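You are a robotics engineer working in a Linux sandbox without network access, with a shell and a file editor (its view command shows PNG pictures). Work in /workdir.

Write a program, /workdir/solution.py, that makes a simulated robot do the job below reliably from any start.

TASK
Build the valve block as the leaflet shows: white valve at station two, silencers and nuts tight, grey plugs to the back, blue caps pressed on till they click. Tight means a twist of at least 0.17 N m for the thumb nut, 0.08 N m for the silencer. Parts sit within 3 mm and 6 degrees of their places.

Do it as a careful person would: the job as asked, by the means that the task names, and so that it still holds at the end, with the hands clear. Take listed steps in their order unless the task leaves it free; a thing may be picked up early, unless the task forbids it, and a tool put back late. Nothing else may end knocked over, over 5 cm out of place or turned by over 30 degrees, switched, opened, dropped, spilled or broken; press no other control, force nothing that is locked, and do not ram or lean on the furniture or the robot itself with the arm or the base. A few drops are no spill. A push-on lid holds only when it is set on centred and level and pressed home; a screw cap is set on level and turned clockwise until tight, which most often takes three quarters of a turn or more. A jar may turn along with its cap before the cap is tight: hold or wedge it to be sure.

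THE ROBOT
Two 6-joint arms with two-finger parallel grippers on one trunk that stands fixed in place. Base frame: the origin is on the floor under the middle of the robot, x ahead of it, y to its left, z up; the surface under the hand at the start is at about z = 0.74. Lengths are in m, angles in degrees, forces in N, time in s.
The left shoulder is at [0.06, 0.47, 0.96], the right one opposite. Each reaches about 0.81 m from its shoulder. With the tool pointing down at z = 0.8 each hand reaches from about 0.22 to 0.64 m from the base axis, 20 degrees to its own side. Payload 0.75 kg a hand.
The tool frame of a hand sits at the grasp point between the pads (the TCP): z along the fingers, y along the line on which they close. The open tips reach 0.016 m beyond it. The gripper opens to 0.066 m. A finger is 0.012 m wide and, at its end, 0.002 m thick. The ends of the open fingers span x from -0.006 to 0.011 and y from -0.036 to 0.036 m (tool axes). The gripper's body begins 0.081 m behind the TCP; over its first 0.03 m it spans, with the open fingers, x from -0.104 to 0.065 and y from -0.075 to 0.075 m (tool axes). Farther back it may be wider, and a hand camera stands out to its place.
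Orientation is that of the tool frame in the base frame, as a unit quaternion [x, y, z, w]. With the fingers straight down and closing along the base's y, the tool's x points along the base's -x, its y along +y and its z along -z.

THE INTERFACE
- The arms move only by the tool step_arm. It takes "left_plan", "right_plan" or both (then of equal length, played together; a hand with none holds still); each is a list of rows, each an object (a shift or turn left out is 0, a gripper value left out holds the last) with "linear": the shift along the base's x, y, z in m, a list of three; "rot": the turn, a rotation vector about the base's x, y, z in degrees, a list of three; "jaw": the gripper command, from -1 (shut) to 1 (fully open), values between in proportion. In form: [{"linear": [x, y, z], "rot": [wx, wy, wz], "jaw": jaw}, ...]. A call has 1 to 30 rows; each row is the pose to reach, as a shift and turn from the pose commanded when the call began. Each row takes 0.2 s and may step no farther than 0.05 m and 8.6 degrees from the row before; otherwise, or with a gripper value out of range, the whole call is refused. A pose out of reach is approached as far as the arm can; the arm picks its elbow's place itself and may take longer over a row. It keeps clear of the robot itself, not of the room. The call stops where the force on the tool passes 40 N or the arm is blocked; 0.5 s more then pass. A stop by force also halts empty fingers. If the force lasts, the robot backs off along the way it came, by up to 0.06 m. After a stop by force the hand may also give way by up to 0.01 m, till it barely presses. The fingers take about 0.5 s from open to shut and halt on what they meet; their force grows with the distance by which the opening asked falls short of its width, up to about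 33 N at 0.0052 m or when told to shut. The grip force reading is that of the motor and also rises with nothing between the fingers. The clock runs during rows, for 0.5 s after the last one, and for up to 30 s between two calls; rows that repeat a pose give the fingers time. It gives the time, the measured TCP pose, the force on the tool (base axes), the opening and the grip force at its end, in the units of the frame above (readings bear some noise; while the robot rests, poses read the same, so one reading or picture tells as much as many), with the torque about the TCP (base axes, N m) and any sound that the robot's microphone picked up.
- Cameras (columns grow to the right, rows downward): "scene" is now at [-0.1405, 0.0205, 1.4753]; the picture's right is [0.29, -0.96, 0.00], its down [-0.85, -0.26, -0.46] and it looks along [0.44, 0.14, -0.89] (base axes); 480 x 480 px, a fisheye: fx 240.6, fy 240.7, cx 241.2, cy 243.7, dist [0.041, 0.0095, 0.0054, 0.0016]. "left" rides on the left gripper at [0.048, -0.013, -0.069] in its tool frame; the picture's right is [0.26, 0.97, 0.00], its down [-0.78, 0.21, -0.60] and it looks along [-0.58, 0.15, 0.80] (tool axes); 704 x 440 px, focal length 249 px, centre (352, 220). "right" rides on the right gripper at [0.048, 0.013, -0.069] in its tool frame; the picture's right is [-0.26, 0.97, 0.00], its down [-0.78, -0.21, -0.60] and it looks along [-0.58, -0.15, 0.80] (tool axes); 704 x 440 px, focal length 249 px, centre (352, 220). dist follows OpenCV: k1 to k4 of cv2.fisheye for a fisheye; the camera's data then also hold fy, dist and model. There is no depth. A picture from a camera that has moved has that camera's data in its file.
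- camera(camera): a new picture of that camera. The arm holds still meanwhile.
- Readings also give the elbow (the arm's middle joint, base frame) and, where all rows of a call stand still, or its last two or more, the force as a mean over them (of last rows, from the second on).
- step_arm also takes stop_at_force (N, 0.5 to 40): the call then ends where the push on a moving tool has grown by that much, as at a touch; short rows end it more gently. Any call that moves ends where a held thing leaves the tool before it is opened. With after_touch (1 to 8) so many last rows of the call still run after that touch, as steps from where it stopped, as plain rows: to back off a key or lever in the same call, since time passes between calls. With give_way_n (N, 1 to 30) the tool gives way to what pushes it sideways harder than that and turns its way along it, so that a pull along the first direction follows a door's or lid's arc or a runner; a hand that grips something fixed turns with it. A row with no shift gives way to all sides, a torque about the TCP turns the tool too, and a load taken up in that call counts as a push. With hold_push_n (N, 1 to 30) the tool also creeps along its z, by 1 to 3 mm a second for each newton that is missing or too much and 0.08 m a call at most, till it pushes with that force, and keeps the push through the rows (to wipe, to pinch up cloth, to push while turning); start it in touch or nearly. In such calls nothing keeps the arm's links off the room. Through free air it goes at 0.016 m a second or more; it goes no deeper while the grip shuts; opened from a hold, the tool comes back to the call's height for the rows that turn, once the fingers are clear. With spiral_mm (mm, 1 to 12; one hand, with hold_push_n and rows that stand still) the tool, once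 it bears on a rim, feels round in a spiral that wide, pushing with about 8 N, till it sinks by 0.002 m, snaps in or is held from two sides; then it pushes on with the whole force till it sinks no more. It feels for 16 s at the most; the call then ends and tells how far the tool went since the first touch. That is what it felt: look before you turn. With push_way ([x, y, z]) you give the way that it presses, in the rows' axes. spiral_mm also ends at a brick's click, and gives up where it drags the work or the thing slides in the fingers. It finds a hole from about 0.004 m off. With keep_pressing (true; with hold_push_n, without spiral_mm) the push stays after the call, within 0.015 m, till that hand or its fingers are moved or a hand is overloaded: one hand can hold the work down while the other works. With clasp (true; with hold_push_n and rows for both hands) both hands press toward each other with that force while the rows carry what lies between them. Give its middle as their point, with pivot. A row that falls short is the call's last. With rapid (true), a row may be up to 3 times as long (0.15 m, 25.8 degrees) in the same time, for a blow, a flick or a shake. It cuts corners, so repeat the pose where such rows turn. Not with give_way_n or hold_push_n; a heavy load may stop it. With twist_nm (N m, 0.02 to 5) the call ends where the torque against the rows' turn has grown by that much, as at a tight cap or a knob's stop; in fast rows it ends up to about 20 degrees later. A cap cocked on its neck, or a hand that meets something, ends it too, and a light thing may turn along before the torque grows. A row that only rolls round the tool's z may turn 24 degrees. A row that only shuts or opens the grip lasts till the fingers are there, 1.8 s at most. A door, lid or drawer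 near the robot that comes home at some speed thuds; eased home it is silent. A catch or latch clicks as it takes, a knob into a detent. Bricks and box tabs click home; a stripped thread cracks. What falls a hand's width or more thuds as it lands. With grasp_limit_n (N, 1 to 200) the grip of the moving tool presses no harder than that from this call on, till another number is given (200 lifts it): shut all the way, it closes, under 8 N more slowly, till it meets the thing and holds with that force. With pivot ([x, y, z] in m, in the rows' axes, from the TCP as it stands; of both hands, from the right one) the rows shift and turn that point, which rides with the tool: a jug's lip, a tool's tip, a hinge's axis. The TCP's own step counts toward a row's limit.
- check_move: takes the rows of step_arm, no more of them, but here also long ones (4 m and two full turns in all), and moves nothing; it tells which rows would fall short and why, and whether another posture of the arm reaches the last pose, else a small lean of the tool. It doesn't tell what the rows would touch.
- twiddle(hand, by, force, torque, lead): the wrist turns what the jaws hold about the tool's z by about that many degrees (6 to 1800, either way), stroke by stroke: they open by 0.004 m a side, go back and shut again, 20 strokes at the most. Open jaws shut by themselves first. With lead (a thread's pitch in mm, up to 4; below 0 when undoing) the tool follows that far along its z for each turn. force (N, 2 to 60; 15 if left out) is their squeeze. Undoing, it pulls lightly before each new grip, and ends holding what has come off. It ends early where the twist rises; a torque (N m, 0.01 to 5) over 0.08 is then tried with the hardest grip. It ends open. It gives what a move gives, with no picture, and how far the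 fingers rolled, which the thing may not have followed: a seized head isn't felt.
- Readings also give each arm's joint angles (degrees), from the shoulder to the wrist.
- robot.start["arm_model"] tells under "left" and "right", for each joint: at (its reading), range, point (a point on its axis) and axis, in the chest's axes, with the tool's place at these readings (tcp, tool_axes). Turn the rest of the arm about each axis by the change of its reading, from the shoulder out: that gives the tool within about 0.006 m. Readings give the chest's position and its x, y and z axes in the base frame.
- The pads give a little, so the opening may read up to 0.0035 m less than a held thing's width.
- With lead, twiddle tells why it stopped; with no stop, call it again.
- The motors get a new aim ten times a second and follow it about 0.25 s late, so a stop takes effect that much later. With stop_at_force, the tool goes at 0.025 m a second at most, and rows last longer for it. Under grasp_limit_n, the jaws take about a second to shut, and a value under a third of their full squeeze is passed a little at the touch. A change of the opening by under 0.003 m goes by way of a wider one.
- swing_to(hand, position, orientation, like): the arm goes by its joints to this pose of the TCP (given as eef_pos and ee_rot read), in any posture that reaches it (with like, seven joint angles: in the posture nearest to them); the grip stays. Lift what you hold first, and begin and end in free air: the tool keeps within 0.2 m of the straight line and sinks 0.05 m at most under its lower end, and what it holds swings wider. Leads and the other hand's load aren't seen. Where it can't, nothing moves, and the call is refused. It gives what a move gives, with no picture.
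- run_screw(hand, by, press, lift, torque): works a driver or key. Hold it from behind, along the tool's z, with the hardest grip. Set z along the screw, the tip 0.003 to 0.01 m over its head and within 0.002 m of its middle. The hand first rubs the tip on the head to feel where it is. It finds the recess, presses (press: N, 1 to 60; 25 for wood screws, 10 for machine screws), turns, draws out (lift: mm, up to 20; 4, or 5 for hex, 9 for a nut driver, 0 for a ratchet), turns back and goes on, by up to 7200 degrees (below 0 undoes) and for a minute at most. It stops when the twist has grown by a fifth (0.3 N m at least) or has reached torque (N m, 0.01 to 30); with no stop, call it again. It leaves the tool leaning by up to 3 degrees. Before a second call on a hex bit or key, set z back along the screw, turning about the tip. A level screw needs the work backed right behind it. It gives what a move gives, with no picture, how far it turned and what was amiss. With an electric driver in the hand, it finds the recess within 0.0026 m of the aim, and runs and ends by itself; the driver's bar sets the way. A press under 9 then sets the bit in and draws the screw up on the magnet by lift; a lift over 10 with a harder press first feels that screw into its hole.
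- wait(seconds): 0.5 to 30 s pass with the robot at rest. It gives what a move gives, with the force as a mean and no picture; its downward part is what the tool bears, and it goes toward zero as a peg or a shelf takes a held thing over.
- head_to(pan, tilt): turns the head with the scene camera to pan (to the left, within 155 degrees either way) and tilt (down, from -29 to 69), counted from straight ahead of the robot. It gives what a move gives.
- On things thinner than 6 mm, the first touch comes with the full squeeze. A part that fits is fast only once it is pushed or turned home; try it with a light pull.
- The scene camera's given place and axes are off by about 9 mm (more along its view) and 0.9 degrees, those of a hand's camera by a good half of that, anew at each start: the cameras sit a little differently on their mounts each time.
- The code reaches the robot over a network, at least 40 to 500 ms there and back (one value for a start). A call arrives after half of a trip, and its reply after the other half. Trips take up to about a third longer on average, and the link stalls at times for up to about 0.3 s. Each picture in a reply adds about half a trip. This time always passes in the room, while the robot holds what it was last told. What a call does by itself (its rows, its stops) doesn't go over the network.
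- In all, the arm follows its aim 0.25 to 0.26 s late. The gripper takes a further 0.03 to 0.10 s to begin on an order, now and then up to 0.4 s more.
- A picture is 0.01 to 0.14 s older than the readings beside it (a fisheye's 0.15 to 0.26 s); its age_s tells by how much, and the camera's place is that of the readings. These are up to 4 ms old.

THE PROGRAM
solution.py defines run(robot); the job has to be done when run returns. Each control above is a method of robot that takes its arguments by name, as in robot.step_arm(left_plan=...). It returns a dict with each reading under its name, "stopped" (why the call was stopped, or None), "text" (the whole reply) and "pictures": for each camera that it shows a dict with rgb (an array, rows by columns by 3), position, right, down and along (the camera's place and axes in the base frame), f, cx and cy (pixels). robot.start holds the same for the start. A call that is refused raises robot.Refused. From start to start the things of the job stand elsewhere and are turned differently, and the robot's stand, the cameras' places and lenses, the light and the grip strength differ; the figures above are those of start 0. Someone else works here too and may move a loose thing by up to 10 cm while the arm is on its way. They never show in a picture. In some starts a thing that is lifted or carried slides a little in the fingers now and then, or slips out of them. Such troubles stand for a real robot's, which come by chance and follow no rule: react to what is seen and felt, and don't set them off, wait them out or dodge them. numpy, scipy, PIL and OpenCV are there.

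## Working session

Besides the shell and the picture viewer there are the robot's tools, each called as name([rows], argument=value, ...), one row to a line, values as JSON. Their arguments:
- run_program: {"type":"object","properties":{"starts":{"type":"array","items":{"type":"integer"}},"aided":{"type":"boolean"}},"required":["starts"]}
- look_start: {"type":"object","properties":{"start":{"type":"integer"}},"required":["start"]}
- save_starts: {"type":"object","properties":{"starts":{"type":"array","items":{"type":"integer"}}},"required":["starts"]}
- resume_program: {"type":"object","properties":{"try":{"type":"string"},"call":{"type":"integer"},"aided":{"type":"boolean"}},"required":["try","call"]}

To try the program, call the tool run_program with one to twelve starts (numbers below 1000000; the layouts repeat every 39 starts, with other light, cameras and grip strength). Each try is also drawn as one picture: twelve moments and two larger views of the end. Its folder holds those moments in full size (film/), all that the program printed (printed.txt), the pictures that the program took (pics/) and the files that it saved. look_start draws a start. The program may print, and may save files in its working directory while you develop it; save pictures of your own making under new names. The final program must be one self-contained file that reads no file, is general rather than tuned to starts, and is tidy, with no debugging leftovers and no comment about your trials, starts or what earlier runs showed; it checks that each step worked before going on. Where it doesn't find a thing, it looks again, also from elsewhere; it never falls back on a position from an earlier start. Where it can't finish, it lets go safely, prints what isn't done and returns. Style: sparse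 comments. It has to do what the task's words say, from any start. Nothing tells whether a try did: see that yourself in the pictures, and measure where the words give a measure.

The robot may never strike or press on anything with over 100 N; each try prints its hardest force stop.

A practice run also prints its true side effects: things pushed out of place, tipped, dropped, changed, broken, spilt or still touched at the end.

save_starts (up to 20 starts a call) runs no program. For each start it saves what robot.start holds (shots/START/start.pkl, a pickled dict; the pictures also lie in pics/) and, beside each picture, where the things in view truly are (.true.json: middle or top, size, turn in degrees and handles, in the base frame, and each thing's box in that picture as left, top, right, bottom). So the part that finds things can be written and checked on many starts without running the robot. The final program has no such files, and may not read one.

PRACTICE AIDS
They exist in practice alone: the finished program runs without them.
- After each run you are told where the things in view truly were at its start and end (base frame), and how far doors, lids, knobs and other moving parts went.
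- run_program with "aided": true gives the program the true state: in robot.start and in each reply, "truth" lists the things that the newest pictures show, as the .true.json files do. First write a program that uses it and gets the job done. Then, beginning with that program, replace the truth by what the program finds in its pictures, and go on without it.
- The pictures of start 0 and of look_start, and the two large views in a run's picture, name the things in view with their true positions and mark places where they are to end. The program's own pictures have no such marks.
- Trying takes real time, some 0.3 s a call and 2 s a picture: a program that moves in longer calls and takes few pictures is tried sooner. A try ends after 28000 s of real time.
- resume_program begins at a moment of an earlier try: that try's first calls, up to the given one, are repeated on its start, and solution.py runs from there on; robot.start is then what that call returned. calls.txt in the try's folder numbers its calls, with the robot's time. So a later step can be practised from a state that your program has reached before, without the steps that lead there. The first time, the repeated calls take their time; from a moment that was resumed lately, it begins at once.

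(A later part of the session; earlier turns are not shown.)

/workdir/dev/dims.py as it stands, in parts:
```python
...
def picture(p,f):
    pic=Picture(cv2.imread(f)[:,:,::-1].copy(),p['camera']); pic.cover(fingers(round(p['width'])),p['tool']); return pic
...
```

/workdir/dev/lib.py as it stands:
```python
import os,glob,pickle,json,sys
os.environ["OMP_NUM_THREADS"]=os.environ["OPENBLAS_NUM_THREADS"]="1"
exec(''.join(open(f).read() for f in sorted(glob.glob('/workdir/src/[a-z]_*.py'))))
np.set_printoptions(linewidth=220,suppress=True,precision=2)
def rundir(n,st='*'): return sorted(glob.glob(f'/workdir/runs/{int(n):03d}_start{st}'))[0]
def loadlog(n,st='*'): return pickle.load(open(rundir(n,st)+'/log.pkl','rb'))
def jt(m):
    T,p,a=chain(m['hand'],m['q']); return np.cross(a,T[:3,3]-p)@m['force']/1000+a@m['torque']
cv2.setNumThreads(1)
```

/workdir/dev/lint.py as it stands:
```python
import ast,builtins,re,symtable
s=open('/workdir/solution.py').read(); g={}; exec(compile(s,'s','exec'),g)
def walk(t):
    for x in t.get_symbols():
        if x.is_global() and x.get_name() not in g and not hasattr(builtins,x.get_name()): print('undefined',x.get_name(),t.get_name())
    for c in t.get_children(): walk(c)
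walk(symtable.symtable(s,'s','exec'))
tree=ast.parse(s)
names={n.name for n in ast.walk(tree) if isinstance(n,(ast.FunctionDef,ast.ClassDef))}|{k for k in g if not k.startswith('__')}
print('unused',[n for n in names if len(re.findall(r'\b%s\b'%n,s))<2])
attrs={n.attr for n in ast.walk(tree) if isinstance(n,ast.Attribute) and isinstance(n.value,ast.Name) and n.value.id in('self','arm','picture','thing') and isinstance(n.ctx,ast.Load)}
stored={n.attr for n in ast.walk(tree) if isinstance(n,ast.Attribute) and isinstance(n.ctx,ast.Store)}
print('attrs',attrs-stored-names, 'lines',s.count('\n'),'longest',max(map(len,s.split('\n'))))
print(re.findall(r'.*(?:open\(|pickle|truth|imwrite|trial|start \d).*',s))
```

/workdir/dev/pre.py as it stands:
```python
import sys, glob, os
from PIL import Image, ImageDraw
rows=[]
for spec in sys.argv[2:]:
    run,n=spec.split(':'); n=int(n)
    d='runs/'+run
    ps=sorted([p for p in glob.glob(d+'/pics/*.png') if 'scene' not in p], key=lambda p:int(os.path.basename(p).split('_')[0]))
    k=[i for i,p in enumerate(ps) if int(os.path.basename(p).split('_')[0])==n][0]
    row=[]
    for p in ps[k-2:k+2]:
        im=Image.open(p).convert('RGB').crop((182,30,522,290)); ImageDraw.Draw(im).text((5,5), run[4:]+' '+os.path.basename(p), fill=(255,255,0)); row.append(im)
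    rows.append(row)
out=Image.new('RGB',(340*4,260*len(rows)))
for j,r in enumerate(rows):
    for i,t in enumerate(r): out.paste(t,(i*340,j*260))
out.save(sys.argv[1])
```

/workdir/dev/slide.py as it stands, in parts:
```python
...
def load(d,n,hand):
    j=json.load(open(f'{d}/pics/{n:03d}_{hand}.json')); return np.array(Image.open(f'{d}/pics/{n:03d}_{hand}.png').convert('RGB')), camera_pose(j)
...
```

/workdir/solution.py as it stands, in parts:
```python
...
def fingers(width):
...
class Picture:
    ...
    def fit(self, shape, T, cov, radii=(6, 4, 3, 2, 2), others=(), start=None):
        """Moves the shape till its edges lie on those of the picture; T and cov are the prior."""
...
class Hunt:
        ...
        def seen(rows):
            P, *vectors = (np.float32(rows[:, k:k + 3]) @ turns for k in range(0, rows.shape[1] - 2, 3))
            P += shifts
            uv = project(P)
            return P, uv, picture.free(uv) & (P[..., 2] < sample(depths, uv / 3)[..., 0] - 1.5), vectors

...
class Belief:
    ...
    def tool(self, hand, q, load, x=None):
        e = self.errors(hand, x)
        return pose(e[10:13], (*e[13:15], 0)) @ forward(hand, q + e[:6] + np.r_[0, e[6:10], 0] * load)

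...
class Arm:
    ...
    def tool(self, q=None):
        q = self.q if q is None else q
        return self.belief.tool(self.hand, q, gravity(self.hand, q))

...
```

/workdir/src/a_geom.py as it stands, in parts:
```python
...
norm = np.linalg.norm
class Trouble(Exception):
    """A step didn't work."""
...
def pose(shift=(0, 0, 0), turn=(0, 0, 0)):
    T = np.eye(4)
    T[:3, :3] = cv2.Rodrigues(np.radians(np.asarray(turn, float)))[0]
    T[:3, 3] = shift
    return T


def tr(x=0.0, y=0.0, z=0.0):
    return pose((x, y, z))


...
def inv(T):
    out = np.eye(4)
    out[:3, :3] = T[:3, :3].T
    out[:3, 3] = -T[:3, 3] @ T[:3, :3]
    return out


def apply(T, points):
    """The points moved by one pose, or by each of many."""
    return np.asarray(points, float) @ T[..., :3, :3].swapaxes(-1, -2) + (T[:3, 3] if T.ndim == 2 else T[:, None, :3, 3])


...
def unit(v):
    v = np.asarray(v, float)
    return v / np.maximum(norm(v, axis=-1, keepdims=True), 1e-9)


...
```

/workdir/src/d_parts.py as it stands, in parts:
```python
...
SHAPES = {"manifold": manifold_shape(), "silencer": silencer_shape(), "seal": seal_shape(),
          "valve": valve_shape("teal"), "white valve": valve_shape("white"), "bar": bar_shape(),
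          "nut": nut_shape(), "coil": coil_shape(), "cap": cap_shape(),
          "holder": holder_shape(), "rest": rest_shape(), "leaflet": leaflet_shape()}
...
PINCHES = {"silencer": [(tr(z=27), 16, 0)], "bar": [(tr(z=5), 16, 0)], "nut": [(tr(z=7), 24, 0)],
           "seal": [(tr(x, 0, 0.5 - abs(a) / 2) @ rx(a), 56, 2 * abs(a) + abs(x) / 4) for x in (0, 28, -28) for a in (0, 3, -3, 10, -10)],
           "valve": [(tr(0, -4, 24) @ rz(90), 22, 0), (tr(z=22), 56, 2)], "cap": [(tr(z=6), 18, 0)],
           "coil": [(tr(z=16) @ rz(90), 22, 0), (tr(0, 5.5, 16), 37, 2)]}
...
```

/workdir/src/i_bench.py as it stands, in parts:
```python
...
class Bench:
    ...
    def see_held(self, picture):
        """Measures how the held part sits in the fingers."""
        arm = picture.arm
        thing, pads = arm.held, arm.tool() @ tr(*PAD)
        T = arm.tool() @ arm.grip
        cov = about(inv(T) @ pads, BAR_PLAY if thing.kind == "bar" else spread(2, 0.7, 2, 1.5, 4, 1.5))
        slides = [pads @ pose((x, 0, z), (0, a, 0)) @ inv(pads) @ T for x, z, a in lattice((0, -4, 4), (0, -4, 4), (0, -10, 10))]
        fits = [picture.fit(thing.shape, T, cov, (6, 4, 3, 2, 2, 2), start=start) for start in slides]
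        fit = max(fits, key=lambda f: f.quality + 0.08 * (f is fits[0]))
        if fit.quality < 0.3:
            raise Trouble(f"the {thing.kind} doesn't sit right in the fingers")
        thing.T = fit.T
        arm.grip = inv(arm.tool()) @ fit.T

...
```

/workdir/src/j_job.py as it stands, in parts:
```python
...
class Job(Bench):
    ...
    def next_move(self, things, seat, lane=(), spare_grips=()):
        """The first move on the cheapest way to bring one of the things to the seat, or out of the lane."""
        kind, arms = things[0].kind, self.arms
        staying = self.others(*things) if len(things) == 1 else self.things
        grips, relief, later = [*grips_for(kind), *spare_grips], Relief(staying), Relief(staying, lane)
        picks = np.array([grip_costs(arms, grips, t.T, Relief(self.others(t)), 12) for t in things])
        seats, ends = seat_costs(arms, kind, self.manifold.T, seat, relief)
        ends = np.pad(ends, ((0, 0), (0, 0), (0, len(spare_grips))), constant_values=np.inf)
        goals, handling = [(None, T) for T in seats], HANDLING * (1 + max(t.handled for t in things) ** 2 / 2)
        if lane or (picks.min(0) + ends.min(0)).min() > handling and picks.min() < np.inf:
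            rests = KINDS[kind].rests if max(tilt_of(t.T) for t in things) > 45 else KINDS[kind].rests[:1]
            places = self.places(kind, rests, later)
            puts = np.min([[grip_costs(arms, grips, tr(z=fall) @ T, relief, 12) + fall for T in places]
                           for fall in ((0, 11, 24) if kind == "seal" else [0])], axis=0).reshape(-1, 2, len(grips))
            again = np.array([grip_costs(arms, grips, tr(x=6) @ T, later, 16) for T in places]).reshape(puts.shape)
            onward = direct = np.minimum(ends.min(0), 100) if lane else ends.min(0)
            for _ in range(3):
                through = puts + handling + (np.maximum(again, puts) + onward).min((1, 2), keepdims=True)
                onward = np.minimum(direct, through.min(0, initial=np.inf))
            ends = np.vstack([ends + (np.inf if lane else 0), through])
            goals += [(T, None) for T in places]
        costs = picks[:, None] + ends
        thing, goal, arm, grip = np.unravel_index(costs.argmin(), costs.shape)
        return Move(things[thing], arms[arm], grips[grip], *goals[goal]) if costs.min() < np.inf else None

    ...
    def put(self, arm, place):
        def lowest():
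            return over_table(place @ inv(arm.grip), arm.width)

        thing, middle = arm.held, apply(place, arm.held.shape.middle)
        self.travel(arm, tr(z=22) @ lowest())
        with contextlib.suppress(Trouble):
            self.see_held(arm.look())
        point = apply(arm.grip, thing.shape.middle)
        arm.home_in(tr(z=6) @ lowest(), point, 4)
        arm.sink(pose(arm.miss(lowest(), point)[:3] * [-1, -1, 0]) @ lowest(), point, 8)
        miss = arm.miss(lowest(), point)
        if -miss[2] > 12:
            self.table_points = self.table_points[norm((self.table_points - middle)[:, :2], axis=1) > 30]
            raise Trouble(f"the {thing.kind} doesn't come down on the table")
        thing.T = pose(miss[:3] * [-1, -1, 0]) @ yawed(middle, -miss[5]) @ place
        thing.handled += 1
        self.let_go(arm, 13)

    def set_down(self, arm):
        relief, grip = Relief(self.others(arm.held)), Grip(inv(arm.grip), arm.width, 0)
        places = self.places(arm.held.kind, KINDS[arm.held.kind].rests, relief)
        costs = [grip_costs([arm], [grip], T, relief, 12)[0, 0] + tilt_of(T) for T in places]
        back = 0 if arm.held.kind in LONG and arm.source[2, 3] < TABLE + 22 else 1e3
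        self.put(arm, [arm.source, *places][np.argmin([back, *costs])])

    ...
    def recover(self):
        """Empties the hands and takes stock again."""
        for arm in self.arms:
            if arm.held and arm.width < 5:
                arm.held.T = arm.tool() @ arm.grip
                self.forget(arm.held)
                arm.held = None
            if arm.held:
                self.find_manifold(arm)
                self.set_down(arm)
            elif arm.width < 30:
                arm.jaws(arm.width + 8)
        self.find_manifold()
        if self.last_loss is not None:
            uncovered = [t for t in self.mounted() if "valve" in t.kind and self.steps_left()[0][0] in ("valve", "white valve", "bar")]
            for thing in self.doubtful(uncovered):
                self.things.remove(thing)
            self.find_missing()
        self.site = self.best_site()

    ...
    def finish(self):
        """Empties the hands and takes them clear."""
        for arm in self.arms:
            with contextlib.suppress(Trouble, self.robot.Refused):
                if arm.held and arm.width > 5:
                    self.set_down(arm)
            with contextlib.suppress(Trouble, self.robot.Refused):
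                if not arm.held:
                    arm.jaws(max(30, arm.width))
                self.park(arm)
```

```bash
cd /workdir/dev; cat > held2.py <<'E'
from lib import *
res=pickle.load(open('/tmp/held.pkl','rb'))
def old(c): return max(enumerate(c[0]),key=lambda x:x[1][0]+0.08*(x[0]==0))[1]
def new(c,pen):
    o=max(x[0]+0.08*(i==0) for i,x in enumerate(c[0])); s=max(c[1],key=lambda x:x[0])
    return s if s[0]-pen>o else old(c)
def mid(r,T): return apply(T,SHAPES[r['kind']].middle)
for kind in PINCHES:
    rs=[r for r in res if r['kind']==kind]
    line=f'{kind:12s} n={len(rs):3d} '
    for pen in (9,0,0.04,0.08):
        ch=sum(norm(mid(r,new(r['a'],pen)[1])-mid(r,old(r['a'])[1]))>2 for r in rs)
        e=np.array([norm(mid(r,new(r['b'],pen)[1])-mid(r,old(r['a'])[1])) for r in rs])
        line+=f'| pen {pen}: chg {ch} slid err med {np.median(e):.1f} >4:{(e>4).sum()} '
    print(line)
for r in res:
    a,o=new(r['a'],0),old(r['a'])
    if norm(mid(r,a[1])-mid(r,o[1]))>2: print(r['f'][14:],r['kind'],r['first'],round(o[0],2),round(a[0],2),int(o[2]),int(a[2]),(mid(r,a[1])-mid(r,o[1])).round(1))
E
python held2.py
```

```text
silencer     n= 83 | pen 9: chg 0 slid err med 8.6 >4:75 | pen 0: chg 0 slid err med 0.6 >4:0 | pen 0.04: chg 0 slid err med 0.6 >4:0 | pen 0.08: chg 0 slid err med 0.7 >4:1 
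bar          n= 42 | pen 9: chg 0 slid err med 10.5 >4:42 | pen 0: chg 0 slid err med 0.9 >4:2 | pen 0.04: chg 0 slid err med 0.9 >4:2 | pen 0.08: chg 0 slid err med 1.0 >4:3 
nut          n= 81 | pen 9: chg 0 slid err med 9.0 >4:66 | pen 0: chg 4 slid err med 0.8 >4:4 | pen 0.04: chg 3 slid err med 0.9 >4:4 | pen 0.08: chg 3 slid err med 1.0 >4:6 
seal         n= 40 | pen 9: chg 0 slid err med 3.9 >4:20 | pen 0: chg 0 slid err med 0.0 >4:0 | pen 0.04: chg 0 slid err med 0.1 >4:0 | pen 0.08: chg 0 slid err med 0.1 >4:0 
valve        n=109 | pen 9: chg 0 slid err med 10.4 >4:88 | pen 0: chg 2 slid err med 0.2 >4:2 | pen 0.04: chg 1 slid err med 0.2 >4:2 | pen 0.08: chg 0 slid err med 0.2 >4:4 
cap          n=130 | pen 9: chg 0 slid err med 8.3 >4:119 | pen 0: chg 0 slid err med 0.4 >4:1 | pen 0.04: chg 0 slid err med 0.5 >4:2 | pen 0.08: chg 0 slid err med 0.5 >4:2 
coil         n=148 | pen 9: chg 0 slid err med 9.1 >4:116 | pen 0: chg 3 slid err med 0.2 >4:5 | pen 0.04: chg 3 slid err med 0.3 >4:10 | pen 0.08: chg 2 slid err med 0.3 >4:12 
white valve  n= 45 | pen 9: chg 0 slid err med 11.6 >4:37 | pen 0: chg 1 slid err med 0.2 >4:1 | pen 0.04: chg 1 slid err med 0.3 >4:2 | pen 0.08: chg 0 slid err med 0.3 >4:3 
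045_start117/pics/649_left.png valve True 0.51 0.54 122 123 [-0.1 -0.5 -3.4]
045_start118/pics/570_left.png valve True 0.62 0.7 148 148 [ 0.1  0.4 -2.3]
045_start118/pics/632_left.png nut True 0.71 0.86 73 78 [ 4.1 -1.6 -4.4]
045_start118/pics/671_left.png nut False 0.24 0.36 10 38 [  0.2  -0.9 -18.2]
045_start119/pics/533_left.png nut False 0.15 0.5 5 40 [  0.2   0.6 -18. ]
045_start119/pics/685_right.png nut False 0.53 0.64 73 74 [-1.5 -0.8 -2.7]
045_start122/pics/986_right.png coil True 0.22 0.41 126 113 [  1.8   1.  -17.6]
045_start122/pics/991_right.png coil False 0.23 0.67 124 112 [ -1.1  -0.8 -13.8]
045_start127/pics/375_left.png white valve True 0.69 0.74 124 122 [-0.4 -0.  -2.5]
050_start127/pics/205_left.png coil True 0.46 0.61 111 111 [-1.1 -0.2 -2.3]
```

```bash
cd /workdir; python dev/pre.py /tmp/p.png 045_start118:632 045_start118:671 045_start119:533
```

```text
(no output)
```

View /tmp/p.png

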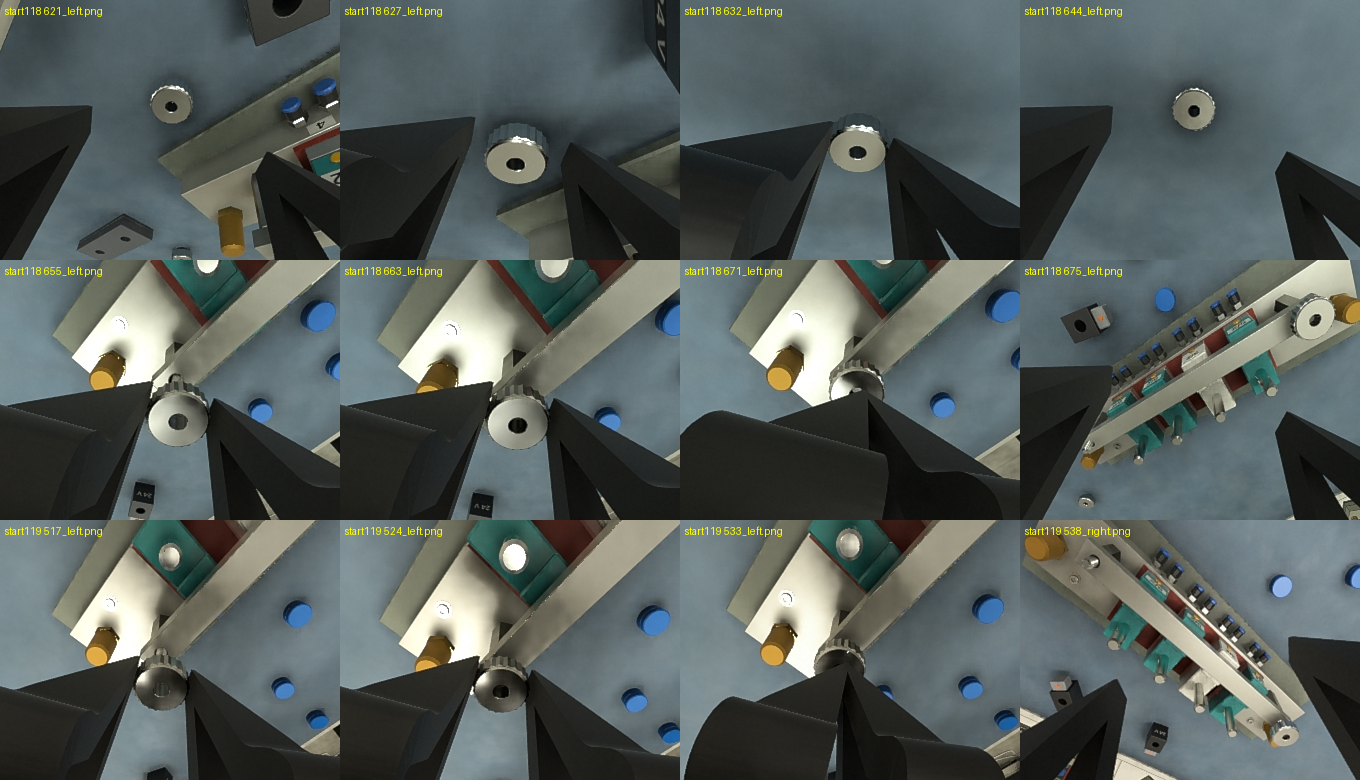

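```bash
cd /workdir; python - <<'E'
def sub(f,a,b):
    s=open(f).read(); assert s.count(a)==1,(f,a); open(f,'w').write(s.replace(a,b))
f='src/i_bench.py'
sub(f,'"""Measures how the held part sits in the fingers."""','"""Measures how the held part sits in the fingers, in which it may have slid down."""')
sub(f,"        T = arm.tool() @ arm.grip\n        cov = about","        T, down = arm.tool() @ arm.grip, unit(pads[:3, :3] @ (pads[2, :3] * [-1, 0, -1]))\n        cov = about")
sub(f,"        slides = [pads @","        nudged = [pads @")
sub(f,"        fits = [picture.fit(thing.shape, T, cov, (6, 4, 3, 2, 2, 2), start=start) for start in slides]\n",
"        guesses = [(T, start) for start in nudged] + [(pose(z * down) @ T, None) for z in (6, 9, 12, 15, 18)]\n"
"        fits = [picture.fit(thing.shape, prior, cov, (6, 4, 3, 2, 2, 2), start=start) for prior, start in guesses]\n")
sub(f,"        if fit.quality < 0.3:\n            raise Trouble(f\"the {thing.kind} doesn't sit","        if fit.quality < 0.3 or arm.width < 5:\n            raise Trouble(f\"the {thing.kind} doesn't sit")
f='src/j_job.py'
sub(f,"> 30]\n            raise Trouble(f\"the {thing.kind} doesn't come down","> 30]\n            # Either the spot is taken, or the part hangs lower in the fingers than was seen.\n            arm.grip = inv(arm.tool()) @ tr(z=-6) @ arm.tool() @ arm.grip\n            raise Trouble(f\"the {thing.kind} doesn't come down")
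sub(f,"""            with contextlib.suppress(Trouble, self.robot.Refused):
                if arm.held and arm.width > 5:
                    self.set_down(arm)
""","""            for _ in range(3):
                with contextlib.suppress(Trouble, self.robot.Refused):
                    if arm.held and arm.width > 5:
                        self.set_down(arm)
""")
E
cat src/[a-z]_*.py > solution.py; cp solution.py final_v2.py; python dev/lint.py; diff final_v1.py final_v2.py; cat src/k_run.py; grep -n "^def unit" -A3 src/a_geom.py; df -h /workdir | tail -1
```

```text
undefined row top
undefined x top
undefined a top
undefined xy top
undefined kind top
undefined _ top
undefined y top
unused []
attrs {'MARGINS', 'CELL', 'ARM', 'CORNER'} lines 2096 longest 158
[]
1563c1563
<         """Measures how the held part sits in the fingers."""
---
>         """Measures how the held part sits in the fingers, in which it may have slid down."""
1566c1566
<         T = arm.tool() @ arm.grip
---
>         T, down = arm.tool() @ arm.grip, unit(pads[:3, :3] @ (pads[2, :3] * [-1, 0, -1]))
1568,1569c1568,1570
<         slides = [pads @ pose((x, 0, z), (0, a, 0)) @ inv(pads) @ T for x, z, a in lattice((0, -4, 4), (0, -4, 4), (0, -10, 10))]
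<         fits = [picture.fit(thing.shape, T, cov, (6, 4, 3, 2, 2, 2), start=start) for start in slides]
---
>         nudged = [pads @ pose((x, 0, z), (0, a, 0)) @ inv(pads) @ T for x, z, a in lattice((0, -4, 4), (0, -4, 4), (0, -10, 10))]
>         guesses = [(T, start) for start in nudged] + [(pose(z * down) @ T, None) for z in (6, 9, 12, 15, 18)]
>         fits = [picture.fit(thing.shape, prior, cov, (6, 4, 3, 2, 2, 2), start=start) for prior, start in guesses]
1571c1572
<         if fit.quality < 0.3:
---
>         if fit.quality < 0.3 or arm.width < 5:
1730a1732,1733
>             # Either the spot is taken, or the part hangs lower in the fingers than was seen.
>             arm.grip = inv(arm.tool()) @ tr(z=-6) @ arm.tool() @ arm.grip
2076,2078c2079,2082
<             with contextlib.suppress(Trouble, self.robot.Refused):
<                 if arm.held and arm.width > 5:
<                     self.set_down(arm)
---
>             for _ in range(3):
>                 with contextlib.suppress(Trouble, self.robot.Refused):
>                     if arm.held and arm.width > 5:
>                         self.set_down(arm)


def run(robot):
    job = Job(robot)
    try:
        job.build()
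    except (Impasse, Trouble, robot.Refused) as trouble:
        left = ", ".join(kind for kind, _ in job.steps_left()) or "the last check"
        print(f"Stopped: {trouble}. Not done: {left}.")
    job.finish()
89:def unit(v):
90-    v = np.asarray(v, float)
91-    return v / np.maximum(norm(v, axis=-1, keepdims=True), 1e-9)
92-
/dev/vda        252G  8.8G   73G  11% /
```

run_program(starts=[200,220,273,276,279,282,286,289,292,295,299,302])

```text
start 200: the program ran to its end; ended at 2978 s after 1355 calls; force stops 0; side effects: vt coil3 on the floor; picture: runs/052_start200/film.png
truly, at the start (base frame, m): valve manifold middle [0.486, -0.035, 0.785], turned -89.0 degrees; seal plate middle [0.572, -0.37, 0.757], turned -59.0 degrees; clamp bar middle [0.512, -0.405, 0.76], turned -59.0 degrees; solenoid valve middle [0.529, 0.198, 0.772], turned 102.0 degrees; valve coil middle [0.398, 0.163, 0.754], turned 130.0 degrees; solenoid valve middle [0.589, 0.128, 0.772], turned -26.0 degrees; valve coil middle [0.57, 0.301, 0.754], turned -15.0 degrees; solenoid valve middle [0.649, 0.244, 0.772], turned -78.0 degrees; valve coil middle [0.427, 0.222, 0.754], turned -136.0 degrees; solenoid valve middle [0.495, 0.264, 0.772], turned 126.0 degrees; valve coil middle [0.414, 0.283, 0.754], turned -68.0 degrees; coil cap middle [0.341, 0.032, 0.746], turned 92.0 degrees; coil cap middle [0.292, -0.111, 0.746], turned -147.0 degrees; coil cap middle [0.4, -0.078, 0.746], turned -145.0 degrees; thumb nut middle [0.339, -0.099, 0.747], turned -115.0 degrees; silencer middle [0.364, -0.151, 0.759], turned -66.0 degrees
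truly, at the end (base frame, m): valve manifold middle [0.473, -0.034, 0.785], turned -87.0 degrees; seal plate middle [0.473, -0.034, 0.772], turned -86.0 degrees; clamp bar middle [0.457, -0.035, 0.813], turned 93.0 degrees; solenoid valve middle [0.474, -0.053, 0.806], turned -87.0 degrees; valve coil middle [0.487, 0.027, 0.818], turned -86.0 degrees; solenoid valve middle [0.472, -0.014, 0.806], turned -87.0 degrees; valve coil middle [0.492, -0.052, 0.818], turned -87.0 degrees; solenoid valve middle [0.476, -0.093, 0.806], turned -87.0 degrees; valve coil middle [0.49, -0.013, 0.818], turned -87.0 degrees; solenoid valve middle [0.47, 0.026, 0.806], turned -87.0 degrees; valve coil middle [-0.614, 0.37, 0.011], turned 34.0 degrees; silencer holder middle [0.4, -0.325, 0.747], turned -90.0 degrees; ribbed rest middle [0.55, -0.383, 0.747], turned -59.0 degrees
Trouble: the arm was stopped on its way.
Stopped: a coil wasn't found. Not done: coil, cap, cap, cap, cap.

start 220: the program ran to its end; ended at 1911 s after 1093 calls; force stops 0; side effects: none; picture: runs/052_start220/film.png
truly, at the start (base frame, m): valve manifold middle [0.521, 0.067, 0.785], turned -81.0 degrees; seal plate middle [0.567, -0.245, 0.757], turned -71.0 degrees; clamp bar middle [0.501, -0.268, 0.76], turned -71.0 degrees; solenoid valve middle [0.708, 0.341, 0.772], turned 58.0 degrees; valve coil middle [0.306, 0.444, 0.754], turned 100.0 degrees; solenoid valve middle [0.623, 0.293, 0.772], turned 116.0 degrees; valve coil middle [0.584, 0.399, 0.754], turned -101.0 degrees; solenoid valve middle [0.523, 0.338, 0.772], turned 37.0 degrees; valve coil middle [0.311, 0.378, 0.754], turned 92.0 degrees; solenoid valve middle [0.516, 0.5, 0.772], turned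 45.0 degrees; valve coil middle [0.416, 0.334, 0.754], turned 45.0 degrees; coil cap middle [0.394, 0.256, 0.746], turned -69.0 degrees; coil cap middle [0.363, 0.137, 0.746], turned -166.0 degrees; coil cap middle [0.375, 0.182, 0.746], turned -13.0 degrees; thumb nut middle [0.419, -0.037, 0.747], turned 175.0 degrees; silencer middle [0.303, -0.075, 0.766], turned 70.0 degrees
truly, at the end (base frame, m): valve manifold middle [0.41, 0.058, 0.785], turned -91.0 degrees; seal plate middle [0.41, 0.058, 0.772], turned -91.0 degrees; clamp bar middle [0.394, 0.058, 0.813], turned -91.0 degrees; solenoid valve middle [0.409, -0.001, 0.806], turned -91.0 degrees; valve coil middle [0.428, 0.038, 0.818], turned -91.0 degrees; solenoid valve middle [0.411, 0.078, 0.806], turned -91.0 degrees; valve coil middle [0.429, 0.118, 0.818], turned -91.0 degrees; solenoid valve middle [0.41, 0.038, 0.806], turned -91.0 degrees; valve coil middle [0.428, 0.077, 0.818], turned -91.0 degrees; solenoid valve middle [0.411, 0.119, 0.806], turned -91.0 degrees; valve coil middle [0.426, -0.002, 0.818], turned -91.0 degrees; coil cap middle [0.423, 0.078, 0.838], turned -118.0 degrees; coil cap middle [0.421, -0.002, 0.838], turned -38.0 degrees; coil cap middle [0.423, 0.119, 0.838], turned -137.0 degrees; coil cap middle [0.422, 0.038, 0.838], turned -14.0 degrees; thumb nut middle [0.392, -0.039, 0.825], turned -55.0 degrees

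start 273: the program ran to its end; ended at 1872 s after 1146 calls; force stops 0; side effects: none; picture: runs/052_start273/film.png
truly, at the start (base frame, m): valve manifold middle [0.514, 0.014, 0.785], turned -101.0 degrees; seal plate middle [0.583, -0.327, 0.757], turned -113.0 degrees; clamp bar middle [0.519, -0.3, 0.76], turned -113.0 degrees; solenoid valve middle [0.537, 0.294, 0.772], turned 94.0 degrees; valve coil middle [0.495, 0.35, 0.754], turned 102.0 degrees; solenoid valve middle [0.364, 0.109, 0.772], turned -13.0 degrees; valve coil middle [0.444, 0.239, 0.754], turned 161.0 degrees; solenoid valve middle [0.534, 0.395, 0.772], turned -98.0 degrees; valve coil middle [0.371, 0.345, 0.754], turned 30.0 degrees; solenoid valve middle [0.497, 0.512, 0.772], turned 0.0 degrees; valve coil middle [0.291, 0.157, 0.754], turned -68.0 degrees; coil cap middle [0.33, 0.202, 0.746], turned -66.0 degrees; coil cap middle [0.308, 0.113, 0.746], turned 161.0 degrees; coil cap middle [0.281, -0.006, 0.746], turned -160.0 degrees; coil cap middle [0.398, -0.036, 0.746], turned -162.0 degrees; thumb nut middle [0.309, -0.08, 0.747], turned -165.0 degrees
truly, at the end (base frame, m): valve manifold middle [0.41, 0.039, 0.785], turned -82.0 degrees; seal plate middle [0.41, 0.039, 0.772], turned -82.0 degrees; clamp bar middle [0.395, 0.037, 0.813], turned -82.0 degrees; solenoid valve middle [0.413, 0.019, 0.806], turned -82.0 degrees; valve coil middle [0.426, 0.061, 0.818], turned -82.0 degrees; solenoid valve middle [0.408, 0.058, 0.806], turned -82.0 degrees; valve coil middle [0.436, -0.019, 0.818], turned -83.0 degrees; solenoid valve middle [0.402, 0.098, 0.806], turned -82.0 degrees; valve coil middle [0.431, 0.021, 0.818], turned -83.0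 degrees; solenoid valve middle [0.419, -0.021, 0.806], turned -82.0 degrees; valve coil middle [0.42, 0.101, 0.818], turned -82.0 degrees; coil cap middle [0.425, 0.02, 0.838], turned -89.0 degrees; coil cap middle [0.431, -0.019, 0.838], turned 109.0 degrees; coil cap middle [0.414, 0.1, 0.838], turned -152.0 degrees; coil cap middle [0.42, 0.06, 0.838], turned -130.0 degrees; thumb nut middle [0.381, 0.134, 0.825], turned -13.0 degrees
Trouble: the cap isn't where it was.

start 276: the program ran to its end; ended at 2301 s after 1174 calls; force stops 0; side effects: none; picture: runs/052_start276/film.png
truly, at the start (base frame, m): valve manifold middle [0.529, 0.029, 0.785], turned -95.0 degrees; seal plate middle [0.606, -0.313, 0.757], turned -90.0 degrees; clamp bar middle [0.536, -0.312, 0.76], turned -90.0 degrees; solenoid valve middle [0.541, 0.327, 0.772], turned 80.0 degrees; valve coil middle [0.456, 0.345, 0.754], turned 130.0 degrees; solenoid valve middle [0.696, 0.217, 0.772], turned -20.0 degrees; valve coil middle [0.285, 0.165, 0.754], turned -41.0 degrees; solenoid valve middle [0.55, 0.257, 0.772], turned -81.0 degrees; valve coil middle [0.678, 0.324, 0.754], turned 97.0 degrees; solenoid valve middle [0.621, 0.4, 0.772], turned -77.0 degrees; valve coil middle [0.666, 0.489, 0.754], turned -130.0 degrees; coil cap middle [0.396, 0.19, 0.746], turned 107.0 degrees; coil cap middle [0.332, 0.069, 0.746], turned -117.0 degrees; coil cap middle [0.424, 0.04, 0.746], turned -115.0 degrees; coil cap middle [0.423, -0.006, 0.746], turned -54.0 degrees; thumb nut middle [0.346, -0.063, 0.747], turned 174.0 degrees
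truly, at the end (base frame, m): valve manifold middle [0.418, 0.056, 0.785], turned -85.0 degrees; seal plate middle [0.419, 0.056, 0.772], turned -85.0 degrees; clamp bar middle [0.403, 0.055, 0.813], turned 95.0 degrees; solenoid valve middle [0.42, 0.036, 0.806], turned -85.0 degrees; valve coil middle [0.434, 0.077, 0.818], turned -85.0 degrees; solenoid valve middle [0.416, 0.076, 0.806], turned -85.0 degrees; valve coil middle [0.431, 0.117, 0.818], turned -86.0 degrees; solenoid valve middle [0.414, 0.116, 0.806], turned -85.0 degrees; valve coil middle [0.44, -0.001, 0.818], turned -86.0 degrees; solenoid valve middle [0.423, -0.003, 0.806], turned -85.0 degrees; valve coil middle [0.438, 0.038, 0.818], turned -86.0 degrees; coil cap middle [0.426, 0.117, 0.838], turned 82.0 degrees; coil cap middle [0.435, -0.002, 0.838], turned -142.0 degrees; coil cap middle [0.428, 0.077, 0.838], turned -109.0 degrees; coil cap middle [0.432, 0.037, 0.838], turned -49.0 degrees; thumb nut middle [0.41, -0.042, 0.825], turned -105.0 degrees

start 279: the program ran to its end; ended at 1895 s after 1154 calls; force stops 0; side effects: none; picture: runs/052_start279/film.png
truly, at the start (base frame, m): valve manifold middle [0.553, 0.008, 0.785], turned -101.0 degrees; seal plate middle [0.615, -0.307, 0.757], turned -74.0 degrees; clamp bar middle [0.548, -0.327, 0.76], turned -74.0 degrees; solenoid valve middle [0.576, 0.319, 0.772], turned -11.0 degrees; valve coil middle [0.358, 0.226, 0.754], turned 13.0 degrees; solenoid valve middle [0.474, 0.299, 0.772], turned -57.0 degrees; valve coil middle [0.305, 0.31, 0.754], turned -49.0 degrees; solenoid valve middle [0.66, 0.305, 0.772], turned -21.0 degrees; valve coil middle [0.4, 0.156, 0.754], turned -44.0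 degrees; solenoid valve middle [0.649, 0.456, 0.772], turned 13.0 degrees; valve coil middle [0.557, 0.411, 0.754], turned 86.0 degrees; coil cap middle [0.352, 0.125, 0.746], turned -95.0 degrees; coil cap middle [0.428, 0.034, 0.746], turned 48.0 degrees; coil cap middle [0.363, 0.002, 0.746], turned 43.0 degrees; thumb nut middle [0.323, -0.085, 0.747], turned -56.0 degrees; silencer middle [0.352, -0.217, 0.759], turned -165.0 degrees
truly, at the end (base frame, m): valve manifold middle [0.402, 0.04, 0.785], turned -89.0 degrees; seal plate middle [0.402, 0.04, 0.772], turned -89.0 degrees; clamp bar middle [0.386, 0.04, 0.813], turned -89.0 degrees; solenoid valve middle [0.402, 0.1, 0.806], turned -90.0 degrees; valve coil middle [0.42, 0.061, 0.818], turned -90.0 degrees; solenoid valve middle [0.402, 0.061, 0.806], turned -89.0 degrees; valve coil middle [0.42, -0.019, 0.818], turned -90.0 degrees; solenoid valve middle [0.403, -0.02, 0.806], turned -89.0 degrees; valve coil middle [0.419, 0.1, 0.818], turned -90.0 degrees; solenoid valve middle [0.402, 0.02, 0.806], turned -89.0 degrees; valve coil middle [0.42, 0.02, 0.818], turned -89.0 degrees; coil cap middle [0.414, 0.02, 0.838], turned -2.0 degrees; coil cap middle [0.415, -0.02, 0.838], turned -154.0 degrees; coil cap middle [0.414, 0.061, 0.838], turned 80.0 degrees; thumb nut middle [0.385, 0.138, 0.825], turned 68.0 degrees; silencer middle [0.412, -0.093, 0.782], turned 14.0 degrees

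start 282: the program ran to its end; ended at 2379 s after 1274 calls; force stops 0; side effects: none; picture: runs/052_start282/film.png
truly, at the start (base frame, m): valve manifold middle [0.464, 0.064, 0.785], turned -92.0 degrees; seal plate middle [0.591, -0.274, 0.757], turned -107.0 degrees; clamp bar middle [0.524, -0.254, 0.76], turned -107.0 degrees; solenoid valve middle [0.641, 0.363, 0.772], turned -62.0 degrees; valve coil middle [0.438, 0.284, 0.754], turned -10.0 degrees; solenoid valve middle [0.601, 0.3, 0.772], turned 103.0 degrees; valve coil middle [0.445, 0.388, 0.754], turned -158.0 degrees; solenoid valve middle [0.573, 0.428, 0.772], turned 6.0 degrees; valve coil middle [0.298, 0.297, 0.754], turned 35.0 degrees; solenoid valve middle [0.448, 0.52, 0.772], turned -32.0 degrees; valve coil middle [0.567, 0.212, 0.754], turned 139.0 degrees; coil cap middle [0.333, 0.214, 0.746], turned 150.0 degrees; coil cap middle [0.294, 0.198, 0.746], turned -69.0 degrees; coil cap middle [0.364, -0.01, 0.746], turned -175.0 degrees; coil cap middle [0.368, 0.038, 0.746], turned -74.0 degrees; silencer middle [0.444, -0.172, 0.759], turned 64.0 degrees
truly, at the end (base frame, m): valve manifold middle [0.414, 0.062, 0.785], turned -91.0 degrees; seal plate middle [0.415, 0.063, 0.772], turned -91.0 degrees; clamp bar middle [0.399, 0.063, 0.813], turned -90.0 degrees; solenoid valve middle [0.413, 0.003, 0.806], turned -91.0 degrees; valve coil middle [0.432, 0.082, 0.818], turned -91.0 degrees; solenoid valve middle [0.415, 0.082, 0.806], turned -91.0 degrees; valve coil middle [0.433, 0.122, 0.818], turned -90.0 degrees; solenoid valve middle [0.414, 0.042, 0.806], turned -91.0 degrees; valve coil middle [0.432, 0.042, 0.818], turned -91.0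 degrees; solenoid valve middle [0.415, 0.122, 0.806], turned -91.0 degrees; valve coil middle [0.431, 0.002, 0.818], turned -90.0 degrees; coil cap middle [0.426, 0.042, 0.838], turned 148.0 degrees; coil cap middle [0.425, 0.002, 0.838], turned -8.0 degrees; coil cap middle [0.427, 0.082, 0.838], turned -145.0 degrees; coil cap middle [0.427, 0.122, 0.838], turned 17.0 degrees; thumb nut middle [0.399, 0.161, 0.825], turned 20.0 degrees
Trouble: the arm was stopped on its way.
Trouble: the bar doesn't go on.

start 286: the program ran to its end; ended at 1973 s after 1199 calls; force stops 0; side effects: none; picture: runs/052_start286/film.png
truly, at the start (base frame, m): valve manifold middle [0.51, 0.007, 0.785], turned -81.0 degrees; seal plate middle [0.564, -0.338, 0.757], turned -106.0 degrees; clamp bar middle [0.496, -0.319, 0.76], turned -106.0 degrees; solenoid valve middle [0.667, 0.257, 0.772], turned 110.0 degrees; valve coil middle [0.377, 0.162, 0.754], turned -170.0 degrees; solenoid valve middle [0.516, 0.219, 0.772], turned 120.0 degrees; valve coil middle [0.527, 0.42, 0.754], turned 59.0 degrees; solenoid valve middle [0.476, 0.355, 0.772], turned 132.0 degrees; valve coil middle [0.326, 0.012, 0.754], turned -163.0 degrees; solenoid valve middle [0.642, 0.39, 0.772], turned -137.0 degrees; valve coil middle [0.443, 0.285, 0.754], turned 34.0 degrees; coil cap middle [0.342, 0.271, 0.746], turned 142.0 degrees; coil cap middle [0.39, 0.241, 0.746], turned -145.0 degrees; coil cap middle [0.389, 0.048, 0.746], turned -1.0 degrees; coil cap middle [0.388, -0.077, 0.746], turned 29.0 degrees; thumb nut middle [0.294, -0.111, 0.747], turned -60.0 degrees
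truly, at the end (base frame, m): valve manifold middle [0.431, 0.008, 0.785], turned -85.0 degrees; seal plate middle [0.432, 0.009, 0.772], turned 95.0 degrees; clamp bar middle [0.416, 0.008, 0.813], turned -85.0 degrees; valve coil middle [0.443, 0.069, 0.818], turned -85.0 degrees; solenoid valve middle [0.429, 0.028, 0.806], turned -84.0 degrees; valve coil middle [0.455, -0.05, 0.818], turned -84.0 degrees; solenoid valve middle [0.426, 0.068, 0.806], turned -85.0 degrees; valve coil middle [0.451, -0.009, 0.818], turned -84.0 degrees; solenoid valve middle [0.433, -0.011, 0.806], turned -84.0 degrees; valve coil middle [0.447, 0.029, 0.818], turned -84.0 degrees; coil cap middle [0.449, -0.05, 0.838], turned 87.0 degrees; coil cap middle [0.441, 0.029, 0.838], turned 41.0 degrees; coil cap middle [0.438, 0.069, 0.838], turned 3.0 degrees; coil cap middle [0.445, -0.01, 0.838], turned 5.0 degrees; thumb nut middle [0.406, 0.104, 0.825], turned 75.0 degrees; thumb nut middle [0.424, -0.091, 0.825], turned -20.0 degrees
Trouble: the nut isn't where it was.

start 289: the program ran to its end; ended at 2323 s after 1278 calls; force stops 0; side effects: none; picture: runs/052_start289/film.png
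truly, at the start (base frame, m): valve manifold middle [0.485, -0.13, 0.785], turned -90.0 degrees; seal plate middle [0.557, -0.417, 0.757], turned -84.0 degrees; clamp bar middle [0.487, -0.425, 0.76], turned -84.0 degrees; solenoid valve middle [0.665, 0.025, 0.772], turned 81.0 degrees; valve coil middle [0.58, -0.066, 0.754], turned -102.0 degrees; solenoid valve middle [0.427, 0.07, 0.772], turned 98.0 degrees; valve coil middle [0.418, 0.187, 0.754], turned 67.0 degrees; solenoid valve middle [0.643, 0.147, 0.772], turned -120.0 degrees; valve coil middle [0.304, 0.205, 0.754], turned 13.0 degrees; solenoid valve middle [0.434, 0.335, 0.772], turned -74.0 degrees; valve coil middle [0.598, 0.08, 0.754], turned -91.0 degrees; coil cap middle [0.368, -0.037, 0.746], turned -92.0 degrees; coil cap middle [0.346, -0.147, 0.746], turned 169.0 degrees; coil cap middle [0.306, -0.071, 0.746], turned 2.0 degrees; coil cap middle [0.361, -0.099, 0.746], turned 138.0 degrees; thumb nut middle [0.377, -0.195, 0.747], turned 28.0 degrees
truly, at the end (base frame, m): valve manifold middle [0.405, -0.116, 0.785], turned -91.0 degrees; seal plate middle [0.405, -0.116, 0.772], turned -91.0 degrees; clamp bar middle [0.389, -0.115, 0.813], turned -91.0 degrees; solenoid valve middle [0.404, -0.176, 0.806], turned -91.0 degrees; valve coil middle [0.423, -0.136, 0.818], turned -92.0 degrees; solenoid valve middle [0.405, -0.096, 0.806], turned -91.0 degrees; valve coil middle [0.423, -0.057, 0.818], turned -91.0 degrees; solenoid valve middle [0.405, -0.136, 0.806], turned -91.0 degrees; valve coil middle [0.423, -0.096, 0.818], turned -91.0 degrees; solenoid valve middle [0.405, -0.056, 0.806], turned -91.0 degrees; valve coil middle [0.422, -0.176, 0.818], turned -90.0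 degrees; coil cap middle [0.416, -0.176, 0.838], turned -153.0 degrees; coil cap middle [0.417, -0.136, 0.838], turned -160.0 degrees; coil cap middle [0.417, -0.057, 0.838], turned 2.0 degrees; coil cap middle [0.417, -0.096, 0.838], turned 138.0 degrees; thumb nut middle [0.39, -0.018, 0.825], turned -168.0 degrees

start 292: the program ran to its end; ended at 3514 s after 2474 calls; force stops 0; side effects: none; picture: runs/052_start292/film.png
truly, at the start (base frame, m): valve manifold middle [0.435, 0.07, 0.785], turned -90.0 degrees; seal plate middle [0.497, -0.264, 0.757], turned -74.0 degrees; clamp bar middle [0.429, -0.283, 0.76], turned -74.0 degrees; solenoid valve middle [0.413, 0.287, 0.772], turned -132.0 degrees; valve coil middle [0.531, 0.068, 0.754], turned -89.0 degrees; solenoid valve middle [0.556, 0.246, 0.772], turned -65.0 degrees; valve coil middle [0.336, 0.308, 0.754], turned -66.0 degrees; solenoid valve middle [0.284, 0.249, 0.772], turned 176.0 degrees; valve coil middle [0.649, 0.279, 0.754], turned -135.0 degrees; solenoid valve middle [0.427, 0.356, 0.772], turned -106.0 degrees; valve coil middle [0.569, 0.396, 0.754], turned -12.0 degrees; coil cap middle [0.33, 0.143, 0.746], turned -120.0 degrees; coil cap middle [0.338, 0.087, 0.746], turned -78.0 degrees; coil cap middle [0.333, 0.027, 0.746], turned 37.0 degrees; coil cap middle [0.27, 0.094, 0.746], turned -54.0 degrees; thumb nut middle [0.246, -0.032, 0.747], turned -81.0 degrees
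truly, at the end (base frame, m): valve manifold middle [0.422, 0.071, 0.785], turned -89.0 degrees; seal plate middle [0.423, 0.071, 0.772], turned 91.0 degrees; clamp bar middle [0.407, 0.071, 0.813], turned -89.0 degrees; solenoid valve middle [0.423, 0.011, 0.806], turned -89.0 degrees; valve coil middle [0.44, 0.09, 0.818], turned -89.0 degrees; solenoid valve middle [0.423, 0.09, 0.806], turned -89.0 degrees; valve coil middle [0.44, 0.13, 0.818], turned -89.0 degrees; solenoid valve middle [0.423, 0.05, 0.806], turned -89.0 degrees; valve coil middle [0.441, 0.01, 0.818], turned -90.0 degrees; solenoid valve middle [0.422, 0.13, 0.806], turned -89.0 degrees; valve coil middle [0.441, 0.05, 0.818], turned -89.0 degrees; coil cap middle [0.435, 0.011, 0.838], turned 179.0 degrees; coil cap middle [0.435, 0.05, 0.838], turned -109.0 degrees; coil cap middle [0.435, 0.09, 0.838], turned -112.0 degrees; coil cap middle [0.434, 0.13, 0.838], turned -23.0 degrees; thumb nut middle [0.405, 0.168, 0.825], turned 45.0 degrees
Trouble: the white valve wasn't lifted.

start 295: the program ran to its end; ended at 1798 s after 1129 calls; force stops 0; side effects: none; picture: runs/052_start295/film.png
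truly, at the start (base frame, m): valve manifold middle [0.468, -0.187, 0.785], turned -87.0 degrees; seal plate middle [0.568, -0.473, 0.757], turned -75.0 degrees; clamp bar middle [0.5, -0.491, 0.76], turned -75.0 degrees; solenoid valve middle [0.537, 0.089, 0.772], turned -159.0 degrees; valve coil middle [0.366, 0.239, 0.754], turned 121.0 degrees; solenoid valve middle [0.615, -0.011, 0.772], turned -50.0 degrees; valve coil middle [0.334, 0.03, 0.754], turned -104.0 degrees; solenoid valve middle [0.571, 0.187, 0.772], turned -162.0 degrees; valve coil middle [0.629, -0.158, 0.754], turned -174.0 degrees; solenoid valve middle [0.609, 0.113, 0.772], turned 58.0 degrees; valve coil middle [0.3, 0.088, 0.754], turned -28.0 degrees; coil cap middle [0.309, -0.111, 0.746], turned 46.0 degrees; coil cap middle [0.374, -0.074, 0.746], turned 73.0 degrees; coil cap middle [0.348, -0.176, 0.746], turned 89.0 degrees; thumb nut middle [0.359, -0.294, 0.747], turned 42.0 degrees; silencer middle [0.342, -0.444, 0.748], turned -109.0 degrees
truly, at the end (base frame, m): valve manifold middle [0.44, -0.194, 0.785], turned -89.0 degrees; seal plate middle [0.44, -0.194, 0.772], turned 91.0 degrees; clamp bar middle [0.423, -0.195, 0.813], turned 91.0 degrees; solenoid valve middle [0.44, -0.214, 0.806], turned -89.0 degrees; valve coil middle [0.457, -0.214, 0.818], turned -89.0 degrees; solenoid valve middle [0.439, -0.174, 0.806], turned -89.0 degrees; valve coil middle [0.457, -0.133, 0.818], turned -89.0 degrees; solenoid valve middle [0.439, -0.134, 0.806], turned -89.0 degrees; valve coil middle [0.458, -0.254, 0.818], turned -89.0 degrees; solenoid valve middle [0.44, -0.254, 0.806], turned -89.0 degrees; valve coil middle [0.457, -0.173, 0.818], turned -89.0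 degrees; coil cap middle [0.451, -0.134, 0.838], turned 17.0 degrees; coil cap middle [0.452, -0.254, 0.838], turned 104.0 degrees; coil cap middle [0.452, -0.214, 0.838], turned 149.0 degrees; coil cap middle [0.451, -0.174, 0.838], turned -86.0 degrees; thumb nut middle [0.425, -0.292, 0.825], turned 151.0 degrees

start 299: the program ran to its end; ended at 2259 s after 1234 calls; force stops 0; side effects: none; picture: runs/052_start299/film.png
truly, at the start (base frame, m): valve manifold middle [0.468, -0.136, 0.785], turned -85.0 degrees; seal plate middle [0.561, -0.456, 0.757], turned -85.0 degrees; clamp bar middle [0.492, -0.462, 0.76], turned -85.0 degrees; solenoid valve middle [0.634, 0.134, 0.772], turned -146.0 degrees; valve coil middle [0.437, 0.079, 0.754], turned -138.0 degrees; solenoid valve middle [0.529, 0.091, 0.772], turned -65.0 degrees; valve coil middle [0.28, 0.138, 0.754], turned 175.0 degrees; solenoid valve middle [0.443, 0.17, 0.772], turned 26.0 degrees; valve coil middle [0.362, 0.329, 0.754], turned 127.0 degrees; solenoid valve middle [0.58, 0.338, 0.772], turned 170.0 degrees; valve coil middle [0.358, 0.139, 0.754], turned 113.0 degrees; coil cap middle [0.301, -0.078, 0.746], turned -105.0 degrees; coil cap middle [0.32, -0.277, 0.746], turned 88.0 degrees; thumb nut middle [0.347, -0.204, 0.747], turned 8.0 degrees; silencer middle [0.347, -0.344, 0.748], turned -144.0 degrees; silencer middle [0.263, -0.465, 0.759], turned -117.0 degrees
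truly, at the end (base frame, m): valve manifold middle [0.388, -0.156, 0.785], turned -91.0 degrees; seal plate middle [0.388, -0.156, 0.772], turned 89.0 degrees; clamp bar middle [0.372, -0.155, 0.813], turned 89.0 degrees; solenoid valve middle [0.387, -0.217, 0.806], turned -91.0 degrees; valve coil middle [0.404, -0.217, 0.818], turned -90.0 degrees; solenoid valve middle [0.388, -0.137, 0.806], turned -91.0 degrees; valve coil middle [0.406, -0.097, 0.818], turned -91.0 degrees; solenoid valve middle [0.388, -0.096, 0.806], turned -91.0 degrees; valve coil middle [0.405, -0.137, 0.818], turned -90.0 degrees; solenoid valve middle [0.388, -0.176, 0.806], turned -91.0 degrees; valve coil middle [0.406, -0.176, 0.818], turned -91.0 degrees; coil cap middle [0.4, -0.176, 0.838], turned -166.0 degrees; coil cap middle [0.399, -0.217, 0.838], turned 39.0 degrees; coil cap middle [0.4, -0.137, 0.838], turned 89.0 degrees; thumb nut middle [0.373, -0.058, 0.825], turned 108.0 degrees; silencer middle [0.397, -0.022, 0.782], turned -27.0 degrees
Trouble: the coil isn't where it was.

start 302: the program ran to its end; ended at 2309 s after 1423 calls; force stops 0; side effects: none; picture: runs/052_start302/film.png
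truly, at the start (base frame, m): valve manifold middle [0.535, -0.084, 0.785], turned 80.0 degrees; seal plate middle [0.581, -0.38, 0.757], turned -77.0 degrees; clamp bar middle [0.513, -0.396, 0.76], turned -77.0 degrees; solenoid valve middle [0.49, 0.217, 0.772], turned 61.0 degrees; valve coil middle [0.35, 0.144, 0.754], turned -114.0 degrees; solenoid valve middle [0.612, 0.131, 0.772], turned -159.0 degrees; valve coil middle [0.458, 0.157, 0.754], turned -160.0 degrees; solenoid valve middle [0.625, 0.365, 0.772], turned 58.0 degrees; valve coil middle [0.295, 0.35, 0.754], turned -156.0 degrees; solenoid valve middle [0.511, 0.364, 0.772], turned -82.0 degrees; valve coil middle [0.623, 0.197, 0.754], turned -50.0 degrees; coil cap middle [0.355, 0.078, 0.746], turned 102.0 degrees; coil cap middle [0.367, -0.011, 0.746], turned -80.0 degrees; coil cap middle [0.4, -0.089, 0.746], turned 93.0 degrees; coil cap middle [0.333, -0.085, 0.746], turned -111.0 degrees; thumb nut middle [0.394, -0.154, 0.747], turned 124.0 degrees
truly, at the end (base frame, m): valve manifold middle [0.385, -0.056, 0.785], turned 81.0 degrees; seal plate middle [0.385, -0.055, 0.772], turned 81.0 degrees; clamp bar middle [0.401, -0.057, 0.813], turned 81.0 degrees; solenoid valve middle [0.388, -0.036, 0.806], turned 81.0 degrees; valve coil middle [0.36, -0.112, 0.818], turned 81.0 degrees; solenoid valve middle [0.382, -0.075, 0.806], turned 81.0 degrees; valve coil middle [0.365, -0.073, 0.818], turned 82.0 degrees; solenoid valve middle [0.394, 0.004, 0.806], turned 82.0 degrees; valve coil middle [0.371, -0.033, 0.818], turned 81.0 degrees; solenoid valve middle [0.377, -0.115, 0.806], turned 81.0 degrees; valve coil middle [0.377, 0.006, 0.818], turned 82.0 degrees; coil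 cap middle [0.377, -0.034, 0.838], turned 31.0 degrees; coil cap middle [0.37, -0.073, 0.838], turned -119.0 degrees; thumb nut middle [0.386, -0.155, 0.825], turned -48.0 degrees; silencer middle [0.357, -0.187, 0.782], turned 147.0 degrees; silencer holder middle [0.4, -0.325, 0.747], turned -90.0 degrees
```

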